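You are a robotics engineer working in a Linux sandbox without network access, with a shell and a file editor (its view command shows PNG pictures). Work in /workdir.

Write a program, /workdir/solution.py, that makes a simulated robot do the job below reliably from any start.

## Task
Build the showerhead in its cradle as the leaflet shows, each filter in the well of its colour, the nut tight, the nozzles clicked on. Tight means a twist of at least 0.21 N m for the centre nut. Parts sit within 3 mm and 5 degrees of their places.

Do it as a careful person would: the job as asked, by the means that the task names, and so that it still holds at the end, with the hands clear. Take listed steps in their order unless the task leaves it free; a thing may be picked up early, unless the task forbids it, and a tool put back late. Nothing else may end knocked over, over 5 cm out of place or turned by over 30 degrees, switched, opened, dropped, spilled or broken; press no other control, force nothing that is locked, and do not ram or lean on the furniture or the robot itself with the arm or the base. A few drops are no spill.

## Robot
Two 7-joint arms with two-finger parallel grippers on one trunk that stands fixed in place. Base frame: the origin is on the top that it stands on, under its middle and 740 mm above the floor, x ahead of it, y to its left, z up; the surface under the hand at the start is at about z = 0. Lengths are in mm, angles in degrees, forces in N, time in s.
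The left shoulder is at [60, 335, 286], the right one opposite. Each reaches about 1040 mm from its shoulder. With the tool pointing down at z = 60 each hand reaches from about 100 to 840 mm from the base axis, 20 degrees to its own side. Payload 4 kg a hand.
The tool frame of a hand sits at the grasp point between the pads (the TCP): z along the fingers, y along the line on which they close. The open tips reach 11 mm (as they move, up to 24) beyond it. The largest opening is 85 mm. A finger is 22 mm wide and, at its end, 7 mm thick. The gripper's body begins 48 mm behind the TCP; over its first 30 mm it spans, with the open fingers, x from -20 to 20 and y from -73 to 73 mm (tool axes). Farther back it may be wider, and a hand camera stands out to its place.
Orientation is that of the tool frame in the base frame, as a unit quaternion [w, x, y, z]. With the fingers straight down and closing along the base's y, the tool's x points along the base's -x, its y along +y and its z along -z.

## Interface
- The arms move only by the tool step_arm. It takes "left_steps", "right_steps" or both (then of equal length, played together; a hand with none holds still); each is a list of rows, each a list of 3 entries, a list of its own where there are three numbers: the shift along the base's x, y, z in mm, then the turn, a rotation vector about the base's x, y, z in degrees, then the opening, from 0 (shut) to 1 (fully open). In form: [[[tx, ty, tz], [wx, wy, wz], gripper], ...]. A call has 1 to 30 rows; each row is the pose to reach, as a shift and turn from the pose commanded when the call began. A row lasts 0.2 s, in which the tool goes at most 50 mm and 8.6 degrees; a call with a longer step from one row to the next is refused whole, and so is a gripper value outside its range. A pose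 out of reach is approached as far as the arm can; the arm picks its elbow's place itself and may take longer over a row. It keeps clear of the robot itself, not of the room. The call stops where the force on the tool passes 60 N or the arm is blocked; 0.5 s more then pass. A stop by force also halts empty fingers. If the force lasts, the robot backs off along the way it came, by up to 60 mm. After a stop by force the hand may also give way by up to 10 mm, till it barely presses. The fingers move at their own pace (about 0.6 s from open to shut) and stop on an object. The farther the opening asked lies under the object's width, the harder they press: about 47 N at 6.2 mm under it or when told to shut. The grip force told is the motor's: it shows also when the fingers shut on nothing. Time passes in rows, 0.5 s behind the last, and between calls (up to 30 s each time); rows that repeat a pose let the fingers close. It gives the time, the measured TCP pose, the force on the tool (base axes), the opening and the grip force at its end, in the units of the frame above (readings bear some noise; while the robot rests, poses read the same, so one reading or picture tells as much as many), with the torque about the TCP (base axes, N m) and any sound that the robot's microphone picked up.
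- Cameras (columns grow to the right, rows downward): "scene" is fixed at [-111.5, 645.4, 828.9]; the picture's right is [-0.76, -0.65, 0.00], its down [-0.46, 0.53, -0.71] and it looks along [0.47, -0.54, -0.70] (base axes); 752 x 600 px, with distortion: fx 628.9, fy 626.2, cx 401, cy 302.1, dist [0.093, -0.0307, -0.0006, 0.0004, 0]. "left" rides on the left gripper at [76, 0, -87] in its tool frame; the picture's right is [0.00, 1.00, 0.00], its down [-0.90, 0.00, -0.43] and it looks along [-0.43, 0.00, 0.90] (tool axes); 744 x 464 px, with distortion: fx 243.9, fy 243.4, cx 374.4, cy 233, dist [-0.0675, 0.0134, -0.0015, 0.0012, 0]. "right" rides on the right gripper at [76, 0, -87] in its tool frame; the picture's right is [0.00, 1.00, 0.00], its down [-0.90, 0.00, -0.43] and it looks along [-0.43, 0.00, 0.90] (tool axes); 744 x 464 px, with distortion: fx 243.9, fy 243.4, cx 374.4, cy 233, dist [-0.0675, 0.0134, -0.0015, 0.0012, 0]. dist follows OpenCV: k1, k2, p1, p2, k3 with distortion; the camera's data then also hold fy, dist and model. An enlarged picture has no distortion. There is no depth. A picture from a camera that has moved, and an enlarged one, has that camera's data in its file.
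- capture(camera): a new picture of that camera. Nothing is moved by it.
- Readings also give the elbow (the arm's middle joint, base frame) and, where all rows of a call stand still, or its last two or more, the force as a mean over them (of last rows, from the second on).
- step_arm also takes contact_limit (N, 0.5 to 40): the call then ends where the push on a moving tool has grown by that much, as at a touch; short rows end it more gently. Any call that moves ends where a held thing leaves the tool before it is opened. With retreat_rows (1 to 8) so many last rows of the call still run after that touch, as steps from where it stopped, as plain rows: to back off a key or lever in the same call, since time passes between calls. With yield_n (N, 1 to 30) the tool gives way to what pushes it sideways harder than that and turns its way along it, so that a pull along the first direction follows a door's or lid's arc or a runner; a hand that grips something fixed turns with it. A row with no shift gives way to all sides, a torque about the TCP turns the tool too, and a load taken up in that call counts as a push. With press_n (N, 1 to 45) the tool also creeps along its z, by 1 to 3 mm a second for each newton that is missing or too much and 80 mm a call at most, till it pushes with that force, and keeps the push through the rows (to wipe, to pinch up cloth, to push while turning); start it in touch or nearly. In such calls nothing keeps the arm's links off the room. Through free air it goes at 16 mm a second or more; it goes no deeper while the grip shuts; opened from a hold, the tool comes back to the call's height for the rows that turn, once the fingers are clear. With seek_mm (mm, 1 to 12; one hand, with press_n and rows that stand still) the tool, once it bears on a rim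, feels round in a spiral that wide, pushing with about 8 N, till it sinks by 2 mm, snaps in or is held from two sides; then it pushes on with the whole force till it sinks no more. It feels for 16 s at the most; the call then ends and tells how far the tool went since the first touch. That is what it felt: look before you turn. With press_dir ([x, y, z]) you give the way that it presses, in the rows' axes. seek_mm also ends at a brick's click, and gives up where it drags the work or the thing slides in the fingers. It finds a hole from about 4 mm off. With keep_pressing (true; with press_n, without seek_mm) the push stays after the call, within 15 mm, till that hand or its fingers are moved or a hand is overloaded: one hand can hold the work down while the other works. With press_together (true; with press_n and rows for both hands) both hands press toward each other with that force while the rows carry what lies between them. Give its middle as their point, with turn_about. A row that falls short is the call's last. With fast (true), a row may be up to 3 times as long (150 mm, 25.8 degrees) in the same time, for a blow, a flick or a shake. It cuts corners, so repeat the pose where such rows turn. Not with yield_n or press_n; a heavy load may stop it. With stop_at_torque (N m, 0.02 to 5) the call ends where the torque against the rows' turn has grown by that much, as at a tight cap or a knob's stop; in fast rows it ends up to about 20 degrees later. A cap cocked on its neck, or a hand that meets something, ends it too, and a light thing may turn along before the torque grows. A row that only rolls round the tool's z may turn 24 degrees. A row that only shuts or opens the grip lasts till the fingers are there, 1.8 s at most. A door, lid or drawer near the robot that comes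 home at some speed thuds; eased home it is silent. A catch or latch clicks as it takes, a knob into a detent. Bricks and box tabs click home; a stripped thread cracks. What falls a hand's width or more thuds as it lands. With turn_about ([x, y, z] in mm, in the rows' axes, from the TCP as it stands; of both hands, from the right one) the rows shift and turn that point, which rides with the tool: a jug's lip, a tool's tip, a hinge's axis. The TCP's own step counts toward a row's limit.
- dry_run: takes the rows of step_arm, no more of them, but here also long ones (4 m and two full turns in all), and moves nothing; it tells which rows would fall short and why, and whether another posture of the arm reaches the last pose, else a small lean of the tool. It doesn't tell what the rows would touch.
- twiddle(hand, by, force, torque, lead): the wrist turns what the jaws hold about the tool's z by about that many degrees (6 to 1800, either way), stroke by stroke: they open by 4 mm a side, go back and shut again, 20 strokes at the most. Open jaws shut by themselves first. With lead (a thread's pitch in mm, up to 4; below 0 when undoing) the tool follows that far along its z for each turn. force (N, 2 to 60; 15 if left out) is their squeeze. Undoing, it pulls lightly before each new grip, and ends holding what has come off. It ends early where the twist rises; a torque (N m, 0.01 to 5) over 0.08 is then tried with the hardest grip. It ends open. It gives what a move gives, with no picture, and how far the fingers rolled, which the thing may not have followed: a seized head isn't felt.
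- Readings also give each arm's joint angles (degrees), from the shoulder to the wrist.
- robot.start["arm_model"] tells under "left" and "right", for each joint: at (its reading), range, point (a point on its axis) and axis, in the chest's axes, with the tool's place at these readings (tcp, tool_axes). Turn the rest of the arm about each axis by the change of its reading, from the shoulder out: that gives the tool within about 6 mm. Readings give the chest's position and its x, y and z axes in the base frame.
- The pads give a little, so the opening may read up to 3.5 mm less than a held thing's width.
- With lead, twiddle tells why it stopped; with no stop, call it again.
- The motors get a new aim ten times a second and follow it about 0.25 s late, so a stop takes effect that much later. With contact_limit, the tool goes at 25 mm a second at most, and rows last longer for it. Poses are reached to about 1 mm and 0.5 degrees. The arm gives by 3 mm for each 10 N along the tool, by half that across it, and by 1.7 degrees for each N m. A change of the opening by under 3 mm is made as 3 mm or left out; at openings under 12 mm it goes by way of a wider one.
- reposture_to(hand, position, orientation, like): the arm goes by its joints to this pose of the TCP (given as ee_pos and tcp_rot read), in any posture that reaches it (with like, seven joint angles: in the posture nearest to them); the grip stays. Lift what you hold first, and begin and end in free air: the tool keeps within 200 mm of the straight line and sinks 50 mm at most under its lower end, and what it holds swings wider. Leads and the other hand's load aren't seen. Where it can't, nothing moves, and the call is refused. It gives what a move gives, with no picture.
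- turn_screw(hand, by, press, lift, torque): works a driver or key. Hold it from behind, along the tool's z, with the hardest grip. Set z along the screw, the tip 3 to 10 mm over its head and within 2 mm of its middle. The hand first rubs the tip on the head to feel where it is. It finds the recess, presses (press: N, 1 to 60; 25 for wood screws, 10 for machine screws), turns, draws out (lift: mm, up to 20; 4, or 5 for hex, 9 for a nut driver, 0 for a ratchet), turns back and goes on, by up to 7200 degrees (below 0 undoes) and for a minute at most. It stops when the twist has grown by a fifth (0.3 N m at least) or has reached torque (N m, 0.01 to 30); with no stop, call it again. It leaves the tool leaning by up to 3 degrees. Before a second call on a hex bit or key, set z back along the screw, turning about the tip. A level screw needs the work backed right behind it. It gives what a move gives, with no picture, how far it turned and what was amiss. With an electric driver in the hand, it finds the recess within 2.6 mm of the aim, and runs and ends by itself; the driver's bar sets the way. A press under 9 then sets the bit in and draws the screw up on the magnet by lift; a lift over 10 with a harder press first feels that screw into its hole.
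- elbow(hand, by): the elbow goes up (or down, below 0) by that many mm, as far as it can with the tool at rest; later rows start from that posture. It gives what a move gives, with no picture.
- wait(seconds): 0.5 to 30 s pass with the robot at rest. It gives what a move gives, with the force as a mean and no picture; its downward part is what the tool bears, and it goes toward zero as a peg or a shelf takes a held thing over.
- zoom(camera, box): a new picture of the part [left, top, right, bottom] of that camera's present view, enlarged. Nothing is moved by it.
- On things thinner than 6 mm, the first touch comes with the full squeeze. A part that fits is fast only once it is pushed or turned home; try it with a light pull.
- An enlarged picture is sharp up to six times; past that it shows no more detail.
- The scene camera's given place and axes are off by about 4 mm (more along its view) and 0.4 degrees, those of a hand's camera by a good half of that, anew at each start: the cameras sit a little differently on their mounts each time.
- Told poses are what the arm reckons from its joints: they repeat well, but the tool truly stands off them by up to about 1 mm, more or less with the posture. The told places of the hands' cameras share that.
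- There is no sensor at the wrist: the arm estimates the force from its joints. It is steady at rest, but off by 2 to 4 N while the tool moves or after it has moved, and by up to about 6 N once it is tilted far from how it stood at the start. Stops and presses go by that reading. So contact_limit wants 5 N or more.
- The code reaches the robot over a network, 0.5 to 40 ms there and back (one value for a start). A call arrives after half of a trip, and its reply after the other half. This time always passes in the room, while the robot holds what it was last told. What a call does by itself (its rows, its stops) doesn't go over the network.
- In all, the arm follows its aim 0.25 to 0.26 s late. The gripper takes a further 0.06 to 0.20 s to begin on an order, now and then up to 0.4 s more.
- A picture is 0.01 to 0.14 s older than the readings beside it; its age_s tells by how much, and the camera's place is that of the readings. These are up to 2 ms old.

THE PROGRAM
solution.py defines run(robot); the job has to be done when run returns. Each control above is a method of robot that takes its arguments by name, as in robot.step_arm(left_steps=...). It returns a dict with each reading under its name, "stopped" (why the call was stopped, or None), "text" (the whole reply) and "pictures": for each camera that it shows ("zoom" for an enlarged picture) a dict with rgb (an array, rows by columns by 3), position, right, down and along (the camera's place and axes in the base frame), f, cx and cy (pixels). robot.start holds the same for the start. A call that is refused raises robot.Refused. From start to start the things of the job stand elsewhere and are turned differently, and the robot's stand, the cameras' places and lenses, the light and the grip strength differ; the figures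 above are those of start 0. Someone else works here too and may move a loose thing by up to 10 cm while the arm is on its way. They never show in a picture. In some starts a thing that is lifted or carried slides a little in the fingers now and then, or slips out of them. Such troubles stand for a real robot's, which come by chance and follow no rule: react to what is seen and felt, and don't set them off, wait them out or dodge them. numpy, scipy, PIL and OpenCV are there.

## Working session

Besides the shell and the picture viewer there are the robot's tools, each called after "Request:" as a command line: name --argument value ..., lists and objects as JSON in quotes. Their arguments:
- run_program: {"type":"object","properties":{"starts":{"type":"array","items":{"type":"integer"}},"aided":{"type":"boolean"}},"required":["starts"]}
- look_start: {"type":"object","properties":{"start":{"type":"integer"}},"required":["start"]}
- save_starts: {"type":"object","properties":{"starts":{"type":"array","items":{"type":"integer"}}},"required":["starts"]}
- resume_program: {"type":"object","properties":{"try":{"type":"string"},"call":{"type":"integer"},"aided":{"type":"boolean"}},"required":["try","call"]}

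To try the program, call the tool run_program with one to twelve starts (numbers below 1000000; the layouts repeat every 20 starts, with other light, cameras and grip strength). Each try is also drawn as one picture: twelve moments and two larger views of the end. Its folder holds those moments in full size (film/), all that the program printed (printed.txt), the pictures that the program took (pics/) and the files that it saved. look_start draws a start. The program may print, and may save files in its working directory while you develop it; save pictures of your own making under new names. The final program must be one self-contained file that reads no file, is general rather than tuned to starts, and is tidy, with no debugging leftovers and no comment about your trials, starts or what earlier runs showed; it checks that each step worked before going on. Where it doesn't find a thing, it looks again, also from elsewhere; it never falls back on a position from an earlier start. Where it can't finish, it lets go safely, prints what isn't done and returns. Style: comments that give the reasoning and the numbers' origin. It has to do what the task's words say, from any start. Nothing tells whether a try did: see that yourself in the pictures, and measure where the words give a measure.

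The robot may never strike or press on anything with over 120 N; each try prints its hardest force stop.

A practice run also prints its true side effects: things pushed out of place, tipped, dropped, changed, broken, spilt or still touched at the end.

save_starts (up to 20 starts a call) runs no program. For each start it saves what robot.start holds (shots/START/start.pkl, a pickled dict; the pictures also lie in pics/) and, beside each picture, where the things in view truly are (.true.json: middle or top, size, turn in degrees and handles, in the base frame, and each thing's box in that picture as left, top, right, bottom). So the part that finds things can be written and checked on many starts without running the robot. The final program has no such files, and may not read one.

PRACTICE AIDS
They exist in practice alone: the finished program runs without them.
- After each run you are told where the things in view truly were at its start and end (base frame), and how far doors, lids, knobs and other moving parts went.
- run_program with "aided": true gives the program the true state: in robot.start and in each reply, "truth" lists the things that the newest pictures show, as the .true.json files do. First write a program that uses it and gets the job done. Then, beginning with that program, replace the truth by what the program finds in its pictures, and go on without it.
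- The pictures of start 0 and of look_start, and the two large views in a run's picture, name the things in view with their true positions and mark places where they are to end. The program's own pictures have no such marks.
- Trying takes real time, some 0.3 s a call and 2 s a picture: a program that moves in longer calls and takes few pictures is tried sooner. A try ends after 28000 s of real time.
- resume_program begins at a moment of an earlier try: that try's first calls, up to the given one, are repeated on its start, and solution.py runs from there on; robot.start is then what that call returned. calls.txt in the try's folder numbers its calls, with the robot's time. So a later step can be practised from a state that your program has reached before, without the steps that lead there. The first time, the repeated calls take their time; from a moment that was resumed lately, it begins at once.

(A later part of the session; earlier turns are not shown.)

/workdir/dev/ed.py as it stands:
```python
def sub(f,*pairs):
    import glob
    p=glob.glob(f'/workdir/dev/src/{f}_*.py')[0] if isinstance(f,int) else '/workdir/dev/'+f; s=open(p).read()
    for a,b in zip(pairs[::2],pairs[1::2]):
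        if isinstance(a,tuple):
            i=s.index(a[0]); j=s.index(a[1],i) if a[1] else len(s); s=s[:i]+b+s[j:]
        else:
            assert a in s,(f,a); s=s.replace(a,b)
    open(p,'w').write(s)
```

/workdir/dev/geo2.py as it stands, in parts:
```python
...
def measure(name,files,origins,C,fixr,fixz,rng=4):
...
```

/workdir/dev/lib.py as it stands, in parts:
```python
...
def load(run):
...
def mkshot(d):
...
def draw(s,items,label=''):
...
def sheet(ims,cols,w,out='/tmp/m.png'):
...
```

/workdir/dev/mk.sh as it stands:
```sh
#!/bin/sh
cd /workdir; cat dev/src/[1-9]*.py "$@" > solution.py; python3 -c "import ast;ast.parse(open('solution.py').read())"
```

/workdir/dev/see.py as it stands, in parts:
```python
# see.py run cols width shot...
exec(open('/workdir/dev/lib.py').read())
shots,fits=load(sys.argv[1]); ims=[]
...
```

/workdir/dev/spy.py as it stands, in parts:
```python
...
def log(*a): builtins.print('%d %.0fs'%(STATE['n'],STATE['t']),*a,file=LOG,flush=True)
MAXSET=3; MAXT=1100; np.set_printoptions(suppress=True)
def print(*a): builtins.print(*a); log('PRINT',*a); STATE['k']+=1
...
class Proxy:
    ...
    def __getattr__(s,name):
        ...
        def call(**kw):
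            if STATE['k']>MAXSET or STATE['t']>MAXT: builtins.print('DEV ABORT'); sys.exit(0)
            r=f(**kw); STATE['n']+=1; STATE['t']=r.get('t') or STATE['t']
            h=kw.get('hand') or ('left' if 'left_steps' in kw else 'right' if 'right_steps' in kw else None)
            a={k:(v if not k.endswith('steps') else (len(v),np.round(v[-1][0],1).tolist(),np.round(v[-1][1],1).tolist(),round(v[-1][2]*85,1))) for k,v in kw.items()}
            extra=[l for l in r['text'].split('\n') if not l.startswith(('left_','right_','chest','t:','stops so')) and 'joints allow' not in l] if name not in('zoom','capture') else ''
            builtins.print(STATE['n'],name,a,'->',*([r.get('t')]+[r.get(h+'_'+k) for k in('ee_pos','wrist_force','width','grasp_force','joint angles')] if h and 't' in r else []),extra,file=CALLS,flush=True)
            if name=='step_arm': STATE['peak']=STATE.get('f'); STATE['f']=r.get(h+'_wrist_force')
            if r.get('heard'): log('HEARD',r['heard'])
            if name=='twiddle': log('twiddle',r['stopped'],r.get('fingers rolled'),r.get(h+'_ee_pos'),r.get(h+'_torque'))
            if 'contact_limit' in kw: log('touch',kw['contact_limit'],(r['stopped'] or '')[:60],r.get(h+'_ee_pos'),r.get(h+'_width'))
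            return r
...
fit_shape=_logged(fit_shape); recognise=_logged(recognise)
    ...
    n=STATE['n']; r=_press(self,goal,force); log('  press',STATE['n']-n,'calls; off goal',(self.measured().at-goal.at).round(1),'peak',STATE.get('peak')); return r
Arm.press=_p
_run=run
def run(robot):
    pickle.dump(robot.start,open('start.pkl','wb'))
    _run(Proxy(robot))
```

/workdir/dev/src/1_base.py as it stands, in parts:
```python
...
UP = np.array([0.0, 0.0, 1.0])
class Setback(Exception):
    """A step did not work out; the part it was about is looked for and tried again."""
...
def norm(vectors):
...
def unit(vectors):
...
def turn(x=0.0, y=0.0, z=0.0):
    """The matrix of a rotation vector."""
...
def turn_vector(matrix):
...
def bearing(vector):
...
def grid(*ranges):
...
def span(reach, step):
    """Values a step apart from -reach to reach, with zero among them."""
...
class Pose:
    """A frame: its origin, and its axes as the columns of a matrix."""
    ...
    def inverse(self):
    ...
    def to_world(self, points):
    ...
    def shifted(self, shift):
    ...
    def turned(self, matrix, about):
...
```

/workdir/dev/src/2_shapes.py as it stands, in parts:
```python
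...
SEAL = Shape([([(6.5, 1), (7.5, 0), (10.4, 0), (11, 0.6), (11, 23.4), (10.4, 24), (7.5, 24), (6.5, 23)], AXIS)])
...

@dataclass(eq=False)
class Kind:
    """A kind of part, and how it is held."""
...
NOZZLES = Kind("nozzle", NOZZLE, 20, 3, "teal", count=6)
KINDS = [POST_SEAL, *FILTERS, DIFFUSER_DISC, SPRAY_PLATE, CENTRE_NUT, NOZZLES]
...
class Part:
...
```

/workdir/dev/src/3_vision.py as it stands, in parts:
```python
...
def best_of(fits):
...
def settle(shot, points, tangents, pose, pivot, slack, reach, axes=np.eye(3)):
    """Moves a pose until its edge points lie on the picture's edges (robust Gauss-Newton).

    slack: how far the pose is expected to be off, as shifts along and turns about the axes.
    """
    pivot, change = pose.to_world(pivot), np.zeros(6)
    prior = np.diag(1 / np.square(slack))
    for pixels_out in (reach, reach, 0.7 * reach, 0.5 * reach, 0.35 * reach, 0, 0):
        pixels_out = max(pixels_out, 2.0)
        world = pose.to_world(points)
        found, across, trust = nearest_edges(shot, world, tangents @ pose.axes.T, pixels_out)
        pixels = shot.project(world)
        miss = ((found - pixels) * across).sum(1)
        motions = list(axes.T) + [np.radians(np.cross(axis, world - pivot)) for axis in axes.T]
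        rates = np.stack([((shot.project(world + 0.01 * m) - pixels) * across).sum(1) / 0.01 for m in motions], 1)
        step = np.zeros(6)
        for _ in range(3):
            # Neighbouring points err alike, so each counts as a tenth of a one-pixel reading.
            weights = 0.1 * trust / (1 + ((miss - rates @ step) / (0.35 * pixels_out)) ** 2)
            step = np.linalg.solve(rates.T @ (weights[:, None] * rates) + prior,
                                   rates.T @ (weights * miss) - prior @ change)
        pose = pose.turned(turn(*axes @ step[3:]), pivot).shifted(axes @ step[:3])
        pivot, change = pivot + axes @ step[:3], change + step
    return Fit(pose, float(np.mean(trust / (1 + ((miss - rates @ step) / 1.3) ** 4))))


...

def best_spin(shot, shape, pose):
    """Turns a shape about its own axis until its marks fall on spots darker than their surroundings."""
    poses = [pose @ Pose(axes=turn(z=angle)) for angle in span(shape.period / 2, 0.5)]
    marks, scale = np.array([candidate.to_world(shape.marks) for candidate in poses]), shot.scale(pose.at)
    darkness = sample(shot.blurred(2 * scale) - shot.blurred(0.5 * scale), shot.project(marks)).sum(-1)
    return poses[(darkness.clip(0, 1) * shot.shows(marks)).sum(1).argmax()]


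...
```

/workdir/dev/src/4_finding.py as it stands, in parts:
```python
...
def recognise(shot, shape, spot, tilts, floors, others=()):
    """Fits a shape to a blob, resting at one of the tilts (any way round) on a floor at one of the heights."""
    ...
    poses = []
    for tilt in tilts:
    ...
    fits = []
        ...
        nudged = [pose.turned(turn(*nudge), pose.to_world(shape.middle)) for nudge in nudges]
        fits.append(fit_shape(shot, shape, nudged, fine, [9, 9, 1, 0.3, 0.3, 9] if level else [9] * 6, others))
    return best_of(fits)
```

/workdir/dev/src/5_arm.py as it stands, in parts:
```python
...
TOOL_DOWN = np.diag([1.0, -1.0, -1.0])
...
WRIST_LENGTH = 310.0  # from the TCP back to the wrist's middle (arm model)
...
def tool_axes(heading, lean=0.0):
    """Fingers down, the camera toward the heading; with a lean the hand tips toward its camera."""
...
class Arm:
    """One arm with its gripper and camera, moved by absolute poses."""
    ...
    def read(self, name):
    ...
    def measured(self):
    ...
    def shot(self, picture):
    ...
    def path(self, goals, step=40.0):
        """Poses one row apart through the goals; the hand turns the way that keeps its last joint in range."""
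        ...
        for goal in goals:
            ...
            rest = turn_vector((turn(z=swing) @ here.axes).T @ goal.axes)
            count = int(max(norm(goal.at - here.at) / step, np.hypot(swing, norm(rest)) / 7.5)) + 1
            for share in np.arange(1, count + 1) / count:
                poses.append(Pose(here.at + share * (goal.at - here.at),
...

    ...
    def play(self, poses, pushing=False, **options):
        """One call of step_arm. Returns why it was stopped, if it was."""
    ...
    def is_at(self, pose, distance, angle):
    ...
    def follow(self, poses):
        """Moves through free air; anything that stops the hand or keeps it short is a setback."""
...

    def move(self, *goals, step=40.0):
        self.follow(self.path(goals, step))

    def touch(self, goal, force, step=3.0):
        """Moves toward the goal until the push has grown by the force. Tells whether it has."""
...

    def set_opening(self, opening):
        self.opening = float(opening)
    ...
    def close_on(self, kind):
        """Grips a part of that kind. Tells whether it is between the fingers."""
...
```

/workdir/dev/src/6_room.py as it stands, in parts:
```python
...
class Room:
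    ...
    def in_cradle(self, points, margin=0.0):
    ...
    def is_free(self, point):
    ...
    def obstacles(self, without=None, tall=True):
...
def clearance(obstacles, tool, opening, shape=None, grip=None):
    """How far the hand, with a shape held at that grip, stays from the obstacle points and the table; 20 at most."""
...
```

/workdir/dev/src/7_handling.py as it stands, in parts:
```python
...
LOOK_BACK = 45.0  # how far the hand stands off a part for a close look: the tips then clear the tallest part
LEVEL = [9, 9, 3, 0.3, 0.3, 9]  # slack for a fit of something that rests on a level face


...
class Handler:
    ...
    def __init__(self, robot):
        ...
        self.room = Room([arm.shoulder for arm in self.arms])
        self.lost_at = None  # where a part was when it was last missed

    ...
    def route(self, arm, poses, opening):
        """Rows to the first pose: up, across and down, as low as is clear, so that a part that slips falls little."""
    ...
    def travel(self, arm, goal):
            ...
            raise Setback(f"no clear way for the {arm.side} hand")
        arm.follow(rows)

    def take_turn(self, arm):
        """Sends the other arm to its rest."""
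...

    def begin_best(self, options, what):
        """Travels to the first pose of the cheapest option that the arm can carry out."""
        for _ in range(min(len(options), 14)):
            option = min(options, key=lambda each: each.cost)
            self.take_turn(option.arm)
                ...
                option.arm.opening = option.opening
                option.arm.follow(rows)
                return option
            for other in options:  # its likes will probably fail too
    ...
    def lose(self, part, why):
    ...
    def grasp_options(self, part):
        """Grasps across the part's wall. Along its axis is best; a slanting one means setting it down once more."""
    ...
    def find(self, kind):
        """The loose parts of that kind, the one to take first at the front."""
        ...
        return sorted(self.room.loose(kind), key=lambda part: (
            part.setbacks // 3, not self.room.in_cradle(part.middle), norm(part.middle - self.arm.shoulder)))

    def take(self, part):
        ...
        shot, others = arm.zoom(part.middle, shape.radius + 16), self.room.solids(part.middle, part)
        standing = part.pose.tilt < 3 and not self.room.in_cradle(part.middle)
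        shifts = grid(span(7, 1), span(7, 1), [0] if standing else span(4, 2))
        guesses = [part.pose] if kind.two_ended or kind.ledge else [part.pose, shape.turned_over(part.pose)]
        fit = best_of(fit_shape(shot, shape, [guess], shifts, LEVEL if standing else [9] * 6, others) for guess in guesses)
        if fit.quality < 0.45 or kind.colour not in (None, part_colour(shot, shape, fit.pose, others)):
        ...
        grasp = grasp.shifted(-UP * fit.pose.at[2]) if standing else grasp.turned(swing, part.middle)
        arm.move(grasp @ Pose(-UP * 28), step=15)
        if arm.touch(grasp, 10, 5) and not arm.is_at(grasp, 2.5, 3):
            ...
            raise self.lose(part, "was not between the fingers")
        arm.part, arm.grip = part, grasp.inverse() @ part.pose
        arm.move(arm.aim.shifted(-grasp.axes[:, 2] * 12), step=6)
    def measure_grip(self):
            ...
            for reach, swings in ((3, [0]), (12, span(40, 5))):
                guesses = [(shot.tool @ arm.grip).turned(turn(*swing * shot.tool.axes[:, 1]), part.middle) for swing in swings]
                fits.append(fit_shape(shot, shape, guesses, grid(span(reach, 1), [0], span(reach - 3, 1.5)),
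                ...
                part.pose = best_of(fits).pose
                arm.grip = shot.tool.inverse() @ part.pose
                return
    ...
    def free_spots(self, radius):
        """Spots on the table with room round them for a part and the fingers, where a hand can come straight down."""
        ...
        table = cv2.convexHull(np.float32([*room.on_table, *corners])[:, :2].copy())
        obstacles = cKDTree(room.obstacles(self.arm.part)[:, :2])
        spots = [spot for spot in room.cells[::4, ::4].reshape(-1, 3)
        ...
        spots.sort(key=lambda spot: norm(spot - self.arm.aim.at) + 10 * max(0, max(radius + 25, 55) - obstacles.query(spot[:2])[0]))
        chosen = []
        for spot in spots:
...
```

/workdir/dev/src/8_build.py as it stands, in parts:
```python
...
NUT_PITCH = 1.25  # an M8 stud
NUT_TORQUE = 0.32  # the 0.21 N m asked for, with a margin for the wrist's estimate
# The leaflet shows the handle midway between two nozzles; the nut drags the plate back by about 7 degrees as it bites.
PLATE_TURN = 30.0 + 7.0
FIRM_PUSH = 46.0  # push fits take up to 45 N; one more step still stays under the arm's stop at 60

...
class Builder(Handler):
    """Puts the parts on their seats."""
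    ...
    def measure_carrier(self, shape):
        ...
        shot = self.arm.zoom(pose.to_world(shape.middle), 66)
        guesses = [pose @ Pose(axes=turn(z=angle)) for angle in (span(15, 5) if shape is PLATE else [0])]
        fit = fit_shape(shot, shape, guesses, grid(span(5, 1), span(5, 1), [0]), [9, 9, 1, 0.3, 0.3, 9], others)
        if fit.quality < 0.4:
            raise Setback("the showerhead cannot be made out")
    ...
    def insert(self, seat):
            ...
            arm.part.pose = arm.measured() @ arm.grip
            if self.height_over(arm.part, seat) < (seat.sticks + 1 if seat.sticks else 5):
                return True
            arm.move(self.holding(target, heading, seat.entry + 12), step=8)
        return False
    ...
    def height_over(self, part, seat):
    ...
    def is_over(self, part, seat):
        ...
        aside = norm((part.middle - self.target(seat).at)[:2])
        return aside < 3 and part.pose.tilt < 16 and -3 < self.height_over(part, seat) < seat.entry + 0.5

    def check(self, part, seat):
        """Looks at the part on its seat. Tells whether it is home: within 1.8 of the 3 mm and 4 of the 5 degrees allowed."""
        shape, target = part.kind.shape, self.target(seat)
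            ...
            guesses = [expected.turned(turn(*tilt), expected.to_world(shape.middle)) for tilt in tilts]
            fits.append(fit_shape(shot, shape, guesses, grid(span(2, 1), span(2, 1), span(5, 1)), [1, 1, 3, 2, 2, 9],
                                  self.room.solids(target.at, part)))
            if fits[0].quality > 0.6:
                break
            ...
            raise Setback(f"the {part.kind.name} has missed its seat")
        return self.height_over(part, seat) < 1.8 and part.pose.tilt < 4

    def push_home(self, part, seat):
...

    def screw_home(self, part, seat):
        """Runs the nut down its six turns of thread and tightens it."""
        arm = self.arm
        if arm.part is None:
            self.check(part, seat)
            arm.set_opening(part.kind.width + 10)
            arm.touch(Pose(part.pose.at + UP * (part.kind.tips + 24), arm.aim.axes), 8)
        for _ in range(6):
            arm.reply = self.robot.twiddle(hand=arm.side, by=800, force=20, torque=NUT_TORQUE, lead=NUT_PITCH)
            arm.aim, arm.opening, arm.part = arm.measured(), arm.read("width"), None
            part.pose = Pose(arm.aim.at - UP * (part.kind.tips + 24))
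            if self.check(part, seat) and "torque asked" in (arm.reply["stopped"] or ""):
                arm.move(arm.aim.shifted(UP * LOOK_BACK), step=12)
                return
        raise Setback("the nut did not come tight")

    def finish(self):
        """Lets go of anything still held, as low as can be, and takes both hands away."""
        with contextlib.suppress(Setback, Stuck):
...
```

```bash
cd /workdir; d=$(ls -d runs/* | tail -1); echo $d; cut -c1-220 $d/log.txt
```

```text
runs/020_start24
3 470s start [0.01, -0.02, -0.17] [270.8, 99.6, 98.9] head 170.9 0.2 [125.0, -83.0, -90.0] 95.0 [291.0, 313.2, 637.9]
5 472s free [0.01, 0.15, -0.19] [270.9, 99.5, 99.0] head 169.1 0.0 [125.0, -83.0, -90.0] 96.3 [291.9, 313.9, 637.1]
7 473s free [-0.06, 0.17, -0.13] [270.9, 99.4, 99.0] head 167.3 0.0 [125.0, -83.0, -90.0] 97.7 [293.0, 315.2, 636.0]
9 474s free [-0.16, -0.22, -0.07] [271.2, 99.8, 99.1] head 164.9 0.0 [125.0, -83.0, -90.0] 99.6 [295.2, 317.2, 634.0]
12 477s shut [-0.21, -0.23, -0.08] [271.2, 99.8, 99.2] head 164.9 47.5 [125.0, -83.0, -90.0] 99.6 [295.0, 317.2, 634.9]
14 478s turn [-0.13, -0.14, 0.19] [271.1, 100.1, 99.6] head 164.1 47.7 [124.0, -84.0, -91.0] 100.3 [296.0, 317.0, 634.0]
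16 480s turn [-0.03, -0.12, 0.51] [271.2, 100.3, 99.7] head 162.8 47.1 [123.0, -84.0, -91.0] 101.3 [297.0, 318.0, 633.0]
19 482s open [-0.02, -0.07, 0.03] [270.9, 99.6, 99.5] head 161.8 0.1 [123.0, -84.0, -91.0] 102.0 [298.0, 318.1, 632.9]
22 485s shut [-0.04, -0.08, -0.05] [270.9, 99.6, 99.5] head 161.9 47.7 [124.0, -84.0, -90.0] 101.9 [298.0, 318.1, 632.9]
24 486s turn [0.0, 0.0, 0.44] [271.0, 100.5, 99.6] head 161.4 48.0 [123.0, -84.0, -91.0] 102.5 [298.0, 318.0, 632.0]
26 487s turn [0.18, 0.03, 0.5] [270.7, 100.3, 99.8] head 160.0 47.8 [123.0, -84.0, -91.0] 103.4 [299.8, 318.0, 632.0]
28 489s turn [0.23, -0.15, 0.28] [270.8, 100.2, 99.8] head 158.2 48.0 [123.0, -84.0, -91.0] 104.9 [302.0, 318.9, 629.9]
30 490s turn [0.13, -0.09, 0.25] [271.0, 100.2, 99.8] head 156.9 47.8 [123.0, -84.0, -91.0] 105.9 [303.1, 320.0, 629.1]
33 493s open [0.13, -0.18, -0.23] [271.0, 100.2, 99.8] head 155.9 0.1 [123.0, -84.0, -91.0] 106.6 [303.9, 320.1, 629.0]
36 495s shut [0.19, -0.16, -0.23] [271.0, 100.2, 99.8] head 155.9 47.7 [123.0, -84.0, -91.0] 106.6 [303.9, 320.1, 629.0]
38 497s turn [0.09, -0.09, 0.22] [270.9, 100.3, 99.9] head 155.2 48.1 [123.0, -84.0, -91.0] 107.2 [303.9, 319.9, 628.0]
40 498s turn [0.11, -0.07, 0.18] [271.1, 100.4, 99.7] head 153.8 48.2 [123.0, -84.0, -91.0] 108.6 [305.9, 322.9, 626.9]
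42 499s turn [-0.15, -0.17, 0.17] [270.8, 100.4, 99.8] head 152.2 48.1 [122.0, -84.0, -91.0] 109.7 [306.9, 323.1, 626.0]
44 501s turn [-0.15, -0.31, 0.14] [270.9, 100.4, 99.8] head 150.8 47.2 [122.0, -84.0, -91.0] 110.8 [308.0, 324.0, 625.8]
46 502s turn [-0.03, -0.34, 0.11] [271.0, 100.3, 99.8] head 149.1 47.0 [122.0, -84.0, -91.0] 112.1 [310.0, 325.0, 623.9]
48 503s turn [-0.06, -0.23, 0.15] [271.1, 100.3, 99.8] head 147.7 47.5 [122.0, -84.0, -91.0] 113.2 [311.1, 326.0, 623.1]
50 505s turn [0.09, -0.31, 0.06] [271.1, 100.3, 99.8] head 145.8 48.5 [122.0, -84.0, -91.0] 114.7 [312.9, 327.1, 622.0]
52 506s turn [0.0, -0.23, -0.02] [271.2, 100.2, 99.7] head 144.4 47.0 [122.0, -84.0, -91.0] 115.8 [314.1, 328.0, 621.0]
54 507s turn [0.04, -0.26, 0.09] [271.3, 100.2, 99.7] head 142.9 47.6 [122.0, -84.0, -91.0] 116.9 [315.9, 329.0, 620.0]
56 509s turn [0.22, -0.1, 0.01] [271.3, 100.2, 99.7] head 141.3 47.3 [122.0, -84.0, -91.0] 118.2 [317.0, 329.0, 619.0]
59 511s open [0.18, -0.07, -0.14] [271.3, 100.2, 99.7] head 140.7 0.1 [122.0, -84.0, -91.0] 118.6 [318.0, 329.9, 618.8]
60 514s 2.1999999999999886 _force: [0.0, 1.2, 1.5]
right_torque: [-0.21, 0.08, 0.07]
right_width: 29.2
right_grasp_force: 0.0
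right_joint angles: [-49.9, -16.8, -22.7, 114.4, -6.6, 81.1, 29.4]
right_elbow: [-24.0, -239.0, 688.0]
chest position: [-0.0, 0.1, 285.8]
chest axes: [[1.0, 0.0, 0.0], [0.0, 1.0, 0.0], [0.0, 0.0, 1.0]]
61 514s elbow [-0.18, 0.08, -0.06] [271.1, 99.6, 99.5] head 140.7 0.0 [122.0, -84.0, -91.0] 156.0 [200.0, 252.0, 675.0]
63 514s up [0.04, 0.1, -0.18] [270.6, 100.0, 159.9] head 140.7 0.0 [122.0, -84.0, -91.0] 161.5 [157.0, 289.1, 693.0]
66 520s head [-0.15, -0.21, -0.05] [270.9, 100.0, 160.1] head -47.8 0.0 [122.0, -84.0, -91.0] 3.8 [121.1, 258.0, 696.0]
68 522s head [-0.09, -0.17, -0.02] [270.9, 99.9, 159.9] head 260.2 0.0 [122.0, -84.0, -91.0] 51.5 [132.0, 268.1, 696.1]
70 524s head [0.01, -0.2, -0.15] [271.1, 100.0, 160.1] head 210.0 0.0 [122.0, -84.0, -91.0] 98.7 [141.1, 275.3, 695.0]
72 526s head [0.23, -0.15, -0.12] [270.9, 100.2, 159.0] head 260.2 0.1 [122.0, -84.0, -91.0] 51.7 [132.0, 267.1, 696.1]
74 528s head [0.18, -0.11, -0.11] [271.0, 99.7, 159.5] head -48.2 0.1 [122.0, -84.0, -91.0] 4.0 [119.0, 256.0, 696.0]
76 530s head [0.11, 0.22, -0.17] [270.7, 100.0, 159.3] head 0.3 0.1 [122.0, -84.0, -91.0] -41.4 [110.8, 248.0, 695.1]
78 532s head [0.14, -0.04, -0.19] [271.1, 99.9, 159.6] head 50.2 0.1 [122.0, -84.0, -91.0] -87.9 [102.1, 240.0, 695.0]
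80 534s head [0.05, 0.09, -0.21] [270.8, 99.9, 159.7] head 100.0 0.0 [122.0, -84.0, -91.0] -132.3 [87.9, 224.7, 692.1]
81 535s 0.8999999999999773
82 535s elbow [0.06, 0.09, -0.2] [270.9, 99.9, 159.7] head 99.8 0.0 [122.0, -84.0, -91.0] -132.1 [87.9, 224.7, 692.1]
84 536s same [0.02, 0.09, -0.2] [270.9, 99.8, 159.7] head 99.8 0.2 [122.0, -84.0, -91.0] -132.1 [87.9, 224.7, 692.1]
```

```bash
cd /workdir; cat > /tmp/t.py <<'EOF'
exec(open('/workdir/dev/lib.py').read())
import copy
def oval(dx,dy):
    o=copy.copy(SEAL)
    def edges(eye,m):
        p,t=SEAL.edges(eye,m); return p+unit(p*[1,1,0])*[dx,-dy,0],t
    o.edges=edges; return o
ims=[]
for run,ns in (('016_start24',(13,16,19)),('019_start21',(52,)),('015_start24',(49,)),('015_start87',(47,))):
  shots,fits=load(run)
  for n in ns:
    s=mkshot(shots['s%04d'%n]); out=[]
    for dx,dy in itertools.product(np.arange(0,1.3,.15),np.arange(0,1.5,.3)):
        o=oval(dx,dy)
        r=fit_shape(s,o,[s.tool@Pose([0,0,36.3],TOOL_DOWN)],grid(span(3,1),[0],[0]),[9,.3,3,.3,5,.1],axes=s.tool.axes)
        g=s.tool.inverse()@r.pose; out.append((r.quality,'%.2f %.2f %s %.1f q%.2f'%(dx,dy,g.at.round(1)[::2],np.degrees(g.axes[0,2]),r.quality),o,r.pose))
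    out.sort(key=lambda e:-e[0]); print(run,n,s.opening,*[o[1] for o in out[:4]],sep=' | ')
    if n in(19,49): ims+=[draw(s,[out[0][2:]]),np.uint8(255*(s.rgb/255)**.6)]
sheet(ims,2,700)
EOF
python3 /tmp/t.py
```

```text
016_start24 | 13 | 21.6 | 0.15 0.00 [-0.6 37.1] -0.3 q0.90 | 0.30 0.00 [-0.8 37.6] -0.6 q0.90 | 0.00 0.00 [-0.4 36.6] 0.1 q0.85 | 0.45 0.00 [-0.7 37.9] -1.4 q0.83
016_start24 | 16 | 21.1 | 0.60 0.00 [-2.5 40.3] -1.2 q0.87 | 0.45 0.00 [-2.2 39.7] -0.9 q0.86 | 0.15 0.30 [-0.5 37.1] -0.3 q0.86 | 0.30 0.30 [-0.8 37.6] -0.6 q0.84
016_start24 | 19 | 19.6 | 0.30 0.90 [-1.1 38.1] -0.5 q0.79 | 0.75 0.60 [-3.1 41.3] -1.4 q0.78 | 0.45 0.90 [-1.4 38.7] -0.9 q0.77 | 0.60 0.30 [-6.  43.8] 1.1 q0.77
019_start21 | 52 | 21.3 | 0.45 0.00 [-2.3 39.2] -0.8 q0.80 | 0.00 0.30 [-0.2 36.1] 0.2 q0.80 | 0.30 0.00 [-1.9 38.7] -0.5 q0.80 | 0.15 0.30 [-0.5 36.6] -0.1 q0.79
015_start24 | 49 | 19.6 | 0.15 1.20 [-0.3 36.7] -0.2 q0.76 | 0.90 0.60 [-3.9 42.4] -1.7 q0.76 | 0.60 0.90 [-2.3 40. ] -1.0 q0.76 | 0.45 0.90 [-2.  39.4] -0.8 q0.75
015_start87 | 47 | 20.4 | 0.45 0.00 [-2.2 39.4] -1.1 q0.75 | 0.60 0.00 [-2.6 40.1] -1.3 q0.73 | 0.30 0.00 [-1.8 38.7] -0.8 q0.73 | 0.30 0.30 [-1.1 37.7] -0.7 q0.72
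```

```bash
cd /workdir; cat >> dev/lib.py <<'EOF'
class FakeRobot:
    Refused=ValueError
    def __init__(s,start): s.start=start
    def dry_run(s,**k): return {'text':'ok'}
def offline(run,state):
    d=glob.glob(f'/workdir/runs/{run}*')[0]+'/'; s=pickle.load(open(d+'state%d.pkl'%state,'rb'))
    b=Builder(FakeRobot(pickle.load(open(d+'start.pkl','rb')))); r=b.room
    r.parts=[Part(KINDS[k],Pose(*p),seated) for k,p,seated in s['parts']]; r.body=Pose(*s['body'])
    U=lambda a:np.unpackbits(a)[:r.free.size].reshape(r.free.shape).astype(bool)
    r.free,r.blocked,r.tall,r.on_table=U(s['free']),U(s['blocked']),s['tall'].astype(float),s['on_table']
    for a in b.arms: a.aim=a.rest
    b.arm=b.arms[s['arm']]; return b
np.set_printoptions(suppress=True)
EOF
cat > /tmp/t.py <<'EOF'
exec(open('/workdir/dev/lib.py').read())
b=offline('019_start24',239); r=b.room
for xy in ((81,62),(103,-31),(130,20)):
    for name,obs in (('robot',r.robot),('tall',r.tall)):
        print(xy,name,[int(clearance(obs,Pose([*xy,27],tool_axes(h)),27)) for h in range(0,360,15)])
im=cv2.imread('runs/019_start24/map.png'); im=cv2.resize(im,None,fx=2,fy=2,interpolation=0)
sc=cv2.imread('shots/4/pics/000_scene.png')[98:]
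cv2.imwrite('/tmp/m.png',np.hstack([im,sc]))
EOF
python3 /tmp/t.py
```

```text
(81, 62) robot [-16, -7, -5, -5, -5, -5, -6, -15, -15, -19, -19, -19, -16, -7, -5, -5, -5, -5, -6, -15, -15, -19, -19, -19]
(81, 62) tall [20, 20, 20, 20, 20, 20, 20, 20, 20, 20, 20, 20, 20, 20, 20, 20, 20, 20, 20, 20, 20, 20, 20, 20]
(103, -31) robot [-10, -10, -18, -19, -19, -19, -17, -10, -10, -10, -10, -10, -10, -10, -18, -19, -19, -19, -17, -10, -10, -10, -10, -10]
(103, -31) tall [20, 20, 20, 20, 20, 20, 20, 20, 20, 20, 20, 20, 20, 20, 20, 20, 20, 20, 20, 20, 20, 20, 20, 20]
(130, 20) robot [-5, -5, -5, -5, -2, -14, -19, -17, -14, -7, -5, -5, -5, -4, -5, -5, -5, -14, -19, -17, -14, -7, -5, -5]
(130, 20) tall [20, 20, 20, 20, 20, 20, 20, 20, 20, 20, 20, 20, 20, 20, 20, 20, 20, 20, 20, 20, 20, 20, 20, 20]
```

View /tmp/m.png

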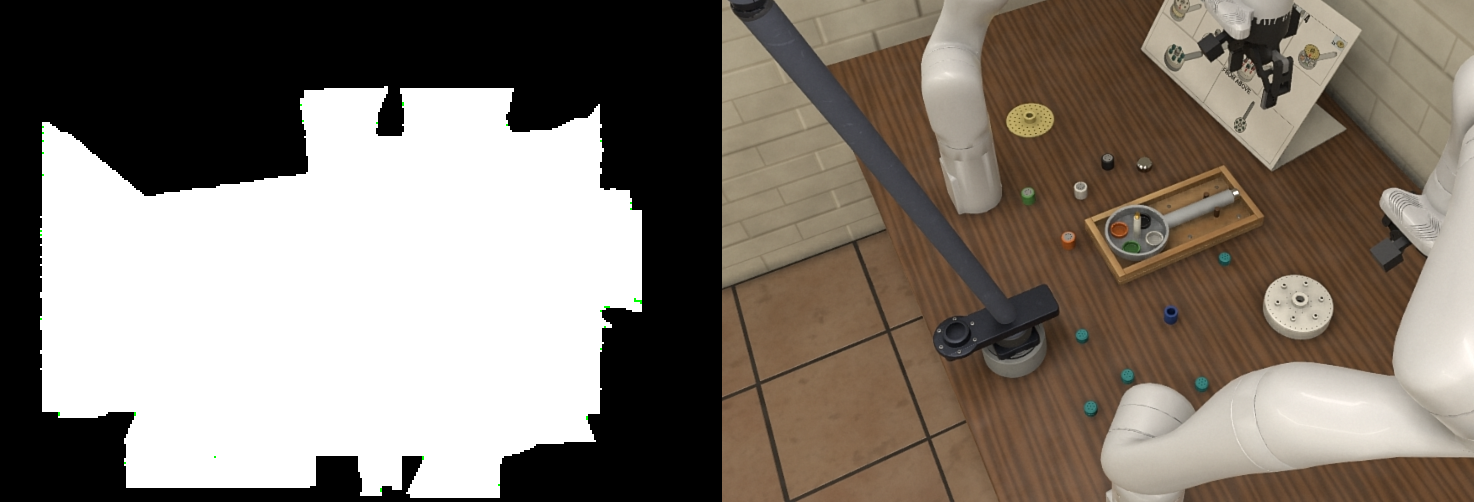

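```bash
cd /workdir; cat > /tmp/p.py <<'EOF'
exec(open('/workdir/dev/ed.py').read())
sub(3,'def best_spin(shot, shape, pose):','def best_spin(shot, shape, pose, reach):',
'span(shape.period / 2, 0.5)]','span(min(reach, shape.period / 2), 0.5)]',
'best_spin(shot, shape, pose)\n','best_spin(shot, shape, pose, slack[5])\n',
'''@dataclass
class Fit:''','''# A fit's slack: how far the pose may be off along and about the three axes.
LEVEL = [9, 9, 3, 0.3, 0.3, 30]  # for something that rests on a level face
ANYHOW = [9, 9, 9, 9, 9, 30]


@dataclass
class Fit:''',
'''robust Gauss-Newton).

    slack: how far the pose is expected to be off, as shifts along and turns about the axes.
    """''','''robust Gauss-Newton)."""''')
sub(4,'[9, 9, 1, 0.3, 0.3, 9] if level else [9] * 6','[9, 9, 0.7, *LEVEL[3:]] if level else ANYHOW')
sub(5,'''    def move(self, *goals, step=40.0):''','''    def journey(self, poses):
        """Follows a long path. The elbow swings out as the hand leans, where a wall may be, so it is raised again."""
        for piece in np.array_split(poses, 1 + len(poses) // 6 * any(pose.tilt < 170 for pose in poses)):
            sideways = unit(np.cross(self.aim.to_world(-UP * WRIST_LENGTH) - self.shoulder, UP))
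            if abs((self.read("elbow") - self.shoulder) @ sideways) > 110:
                with contextlib.suppress(self.robot.Refused):
                    self.reply = self.robot.elbow(hand=self.side, by=200)
            self.follow(piece)

    def move(self, *goals, step=40.0):''',
'''            count = int(max(norm(goal.at - here.at) / step, np.hypot(swing, norm(rest)) / 7.5)) + 1
''','''            # Downward at 80 mm/s at most, a blow stays under 120 N although the stop at 60 N comes 0.25 s late.
            count = int(max(norm(goal.at - here.at) / step, (here.at - goal.at)[2] / 16, np.hypot(swing, norm(rest)) / 7.5)) + 1
''',
'''    def set_opening(self, opening):''','''    def twist_on(self, torque):
        """Turns what is between the fingers by a few degrees, up to that torque, and lets go. Returns the torque it bore.

        The reading wanders by 0.2 N m as the joints move, but hardly as the fingers open: that drop is the measure.
        """
        def felt(pose):
            self.play([pose] * 3, pushing=True)
            return self.read("torque")[2]

        opening = self.opening
        self.set_opening(0)
        unloaded = loaded = felt(self.aim)
        for _ in range(10):
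            if loaded - unloaded < torque:
                loaded = felt(self.aim @ Pose(axes=turn(z=0.7)))
        self.set_opening(opening)
        return loaded - felt(self.aim)

    def set_opening(self, opening):''')
sub(7,'LEVEL = [9, 9, 3, 0.3, 0.3, 9]  # slack for a fit of something that rests on a level face\n','',
'LEVEL if standing else [9] * 6','LEVEL if standing else ANYHOW',
'''        arm.follow(rows)

    def take_turn''','''        arm.journey(rows)

    def take_turn''',
'''        self.lost_at = None  # where''','''        self.mishaps = []  # options that were cut short with the hand empty
        self.lost_at = None  # where''',
'''        for _ in range(min(len(options), 14)):
''','''        for option, mishap in itertools.product(options, self.mishaps):
            apart = option.poses[-1].inverse() @ mishap.poses[-1]
            option.cost += 25 * (option.arm is mishap.arm and norm(apart.at) < 30 and norm(turn_vector(apart.axes)) < 35)
        for _ in range(min(len(options), 20)):
''',
'''                option.arm.follow(rows)
                return option''','''                with self.noting_mishaps(option):
                    option.arm.journey(rows)
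                return option''',
'''    def begin_best(self''','''    @contextlib.contextmanager
    def noting_mishaps(self, option):
        """After a setback, another way of doing the same thing is preferred."""
        try:
            yield
        except Setback:
            self.mishaps += [option] * (option.arm.part is None)
            raise

    def begin_best(self''',
('        arm.move(grasp @ Pose(-UP * 28), step=15)','        arm.part, arm.grip = part,'),'''        with self.noting_mishaps(option):
            arm.move(grasp @ Pose(-UP * 28), step=15)
            if arm.touch(grasp, 10, 5) and not arm.is_at(grasp, 2.5, 3):
                raise Setback(f"a finger met something beside the {kind.name}")
            if not arm.close_on(kind):
                arm.set_opening(option.opening)
                raise self.lose(part, "was not between the fingers")
''',
('                guesses = [(shot.tool @ arm.grip)','                arm.grip = shot.tool.inverse()'),'''                for flattened in (1, 0.975, 0.95, 0.925) if part.kind.soft else (1,):
                    held = shot.tool @ Pose(axes=np.diag([1, flattened, 1])) @ arm.grip
                    guesses = [held.turned(turn(*swing * shot.tool.axes[:, 1]), part.middle) for swing in swings]
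                    fits.append(fit_shape(shot, shape, guesses, grid(span(reach, 1), [0], span(reach - 3, 1.5)),
                                          [9, 0.3, 3, 0.3, 5, 30], axes=shot.tool.axes))
                if best_of(fits).quality > 0.62:
                    break
            if best_of(fits).quality > 0.4:
                part.pose = Pose(best_of(fits).pose.at, Rotation.from_matrix(best_of(fits).pose.axes).as_matrix())
''',
('        obstacles = cKDTree(room.obstacles','        chosen = []'),'''        low, tall = (cKDTree(points[:, :2]) for points in (room.obstacles(self.arm.part), np.r_[room.robot, room.tall]))
        spots = [spot for spot in room.cells[::4, ::4].reshape(-1, 3)
                 if room.is_free(spot) and cv2.pointPolygonTest(table, (spot[0], spot[1]), True) > 10
                 and 260 < min(norm((spot - arm.shoulder)[:2]) for arm in self.arms) < 600]
        # The open fingers need 55 mm round them, the gripper's body 110.
        spots.sort(key=lambda spot: norm(spot - self.arm.aim.at) + 10 * max(
            0, max(radius + 25, 55) - low.query(spot[:2])[0], 110 - tall.query(spot[:2])[0]))
''',
'''part.setbacks // 3, not self.room.in_cradle(part.middle), norm(part.middle - self.arm.shoulder)))''',
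'''part.setbacks // 6, not self.room.in_cradle(part.middle), norm(part.middle - self.arm.aim.at)))''')
sub(8,('NUT_TORQUE =','FIRM_PUSH'),'''NUT_TORQUE = 0.32  # the 0.21 N m asked for, with a margin for the wrist's estimate
PLATE_TURN = 30.0  # the leaflet shows the handle midway between two nozzles
''',
('        guesses = [pose @ Pose(axes=turn(z=angle)) for angle in (span(15, 5)','        if fit.quality < 0.4:'),
'''        # Once nozzles hide its spigots, the plate looks the same every 10 degrees; by then the nut keeps it from turning.
        spin = 3 if any(part.kind is NOZZLES and part.seated for part in self.room.parts) else 30
        fit = fit_shape(shot, shape, [pose], grid(span(5, 1), span(5, 1), [0]), [9, 9, 1, 0.3, 0.3, spin], others)
''',
'''            if self.height_over(arm.part, seat) < (seat.sticks + 1 if seat.sticks else 5):
                return True
''','''            proud = self.height_over(arm.part, seat) - seat.sticks
            if arm.reply.get("heard") or (-4 < proud < 1.2 if seat.sticks else proud < 5):
                return True
''',
'''        return aside < 3 and part.pose.tilt < 16 and -3 < self.height_over(part, seat) < seat.entry + 0.5''',
'''        return aside < 5 and part.pose.tilt < 16 and -4 < self.height_over(part, seat) < seat.entry + 0.5''',
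'[1, 1, 3, 2, 2, 9]','[1, 1, 3, 2, 2, 30]',
'if fits[0].quality > 0.6:','if fits[0].quality > (0.6 if part.kind.ledge else 0.75):',
'part.pose.tilt < 4\n','part.pose.tilt < 3\n','and 4 of the 5','and 3 of the 5',
('    def screw_home(','    def finish('),'''    def screw_home(self, part, seat):
        """Runs the nut down its six turns of thread and tightens it."""
        arm, stopped = self.arm, None
        for _ in range(16):
            if arm.part is None:  # the hand strays up the nut as it twiddles, so it is set right after each few strokes
                home = self.check(part, seat)
                heading = bearing(part.middle - arm.shoulder)
                arm.move(Pose(part.pose.at + UP * (part.kind.tips + 24), tool_axes(heading)), step=8)
                if home and stopped and any(arm.twist_on(NUT_TORQUE) > NUT_TORQUE - 0.05 for _ in range(2)):
                    arm.move(arm.aim.shifted(UP * LOOK_BACK), step=12)
                    return
            arm.reply = self.robot.twiddle(hand=arm.side, by=540, force=20, torque=NUT_TORQUE, lead=NUT_PITCH)
            arm.aim, arm.part, stopped = arm.measured(), None, arm.reply["stopped"]
            part.pose = part.pose.shifted(-UP * NUT_PITCH * arm.reply["fingers rolled"] / 360)
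            arm.set_opening(part.kind.width + 12)
        raise Setback("the nut does not come tight")

''')
sub('spy.py','MAXSET=3; MAXT=1100','MAXSET=5; MAXT=1250',"Arm.press=_p","""Arm.press=_p
_tw=Arm.twist_on
def _t(self,q):
    n=STATE['n']; r=_tw(self,q); log('  twist_on',STATE['n']-n,'calls',round(r,2)); return r
Arm.twist_on=_t""","            if r.get('heard')","            if name=='elbow': log('  elbow',h,r.get(h+'_elbow'),r.get(h+'_joint angles'))\n            if r.get('heard')")
EOF
python3 /tmp/p.py; dev/mk.sh dev/spy.py; python3 - <<'EOF'
exec(open('/workdir/dev/lib.py').read())
b=offline('019_start24',239); p=b.find(NOZZLES); o=b.grasp_options(p[0]); o.sort(key=lambda x:x.cost); print(len(o),o[0].cost,len(b.route(o[0].arm,o[0].poses,38)))
b.arm.part=p[0]; print(b.free_spots(10))
import scipy; print(scipy.__version__, Rotation.from_matrix(turn(z=33)@np.diag([1,.93,1])@turn(y=4,z=20)).as_matrix()-turn(z=33)@turn(y=4,z=20))
EOF
```

```text
168 29.749368801017532 35
[array([330., 320.,   0.]), array([310., 260.,   0.]), array([370., 280.,   0.]), array([350., 220.,   0.])]
1.16.1 [[-0. -0. -0.]
 [ 0. -0. -0.]
 [ 0.  0. -0.]]
```

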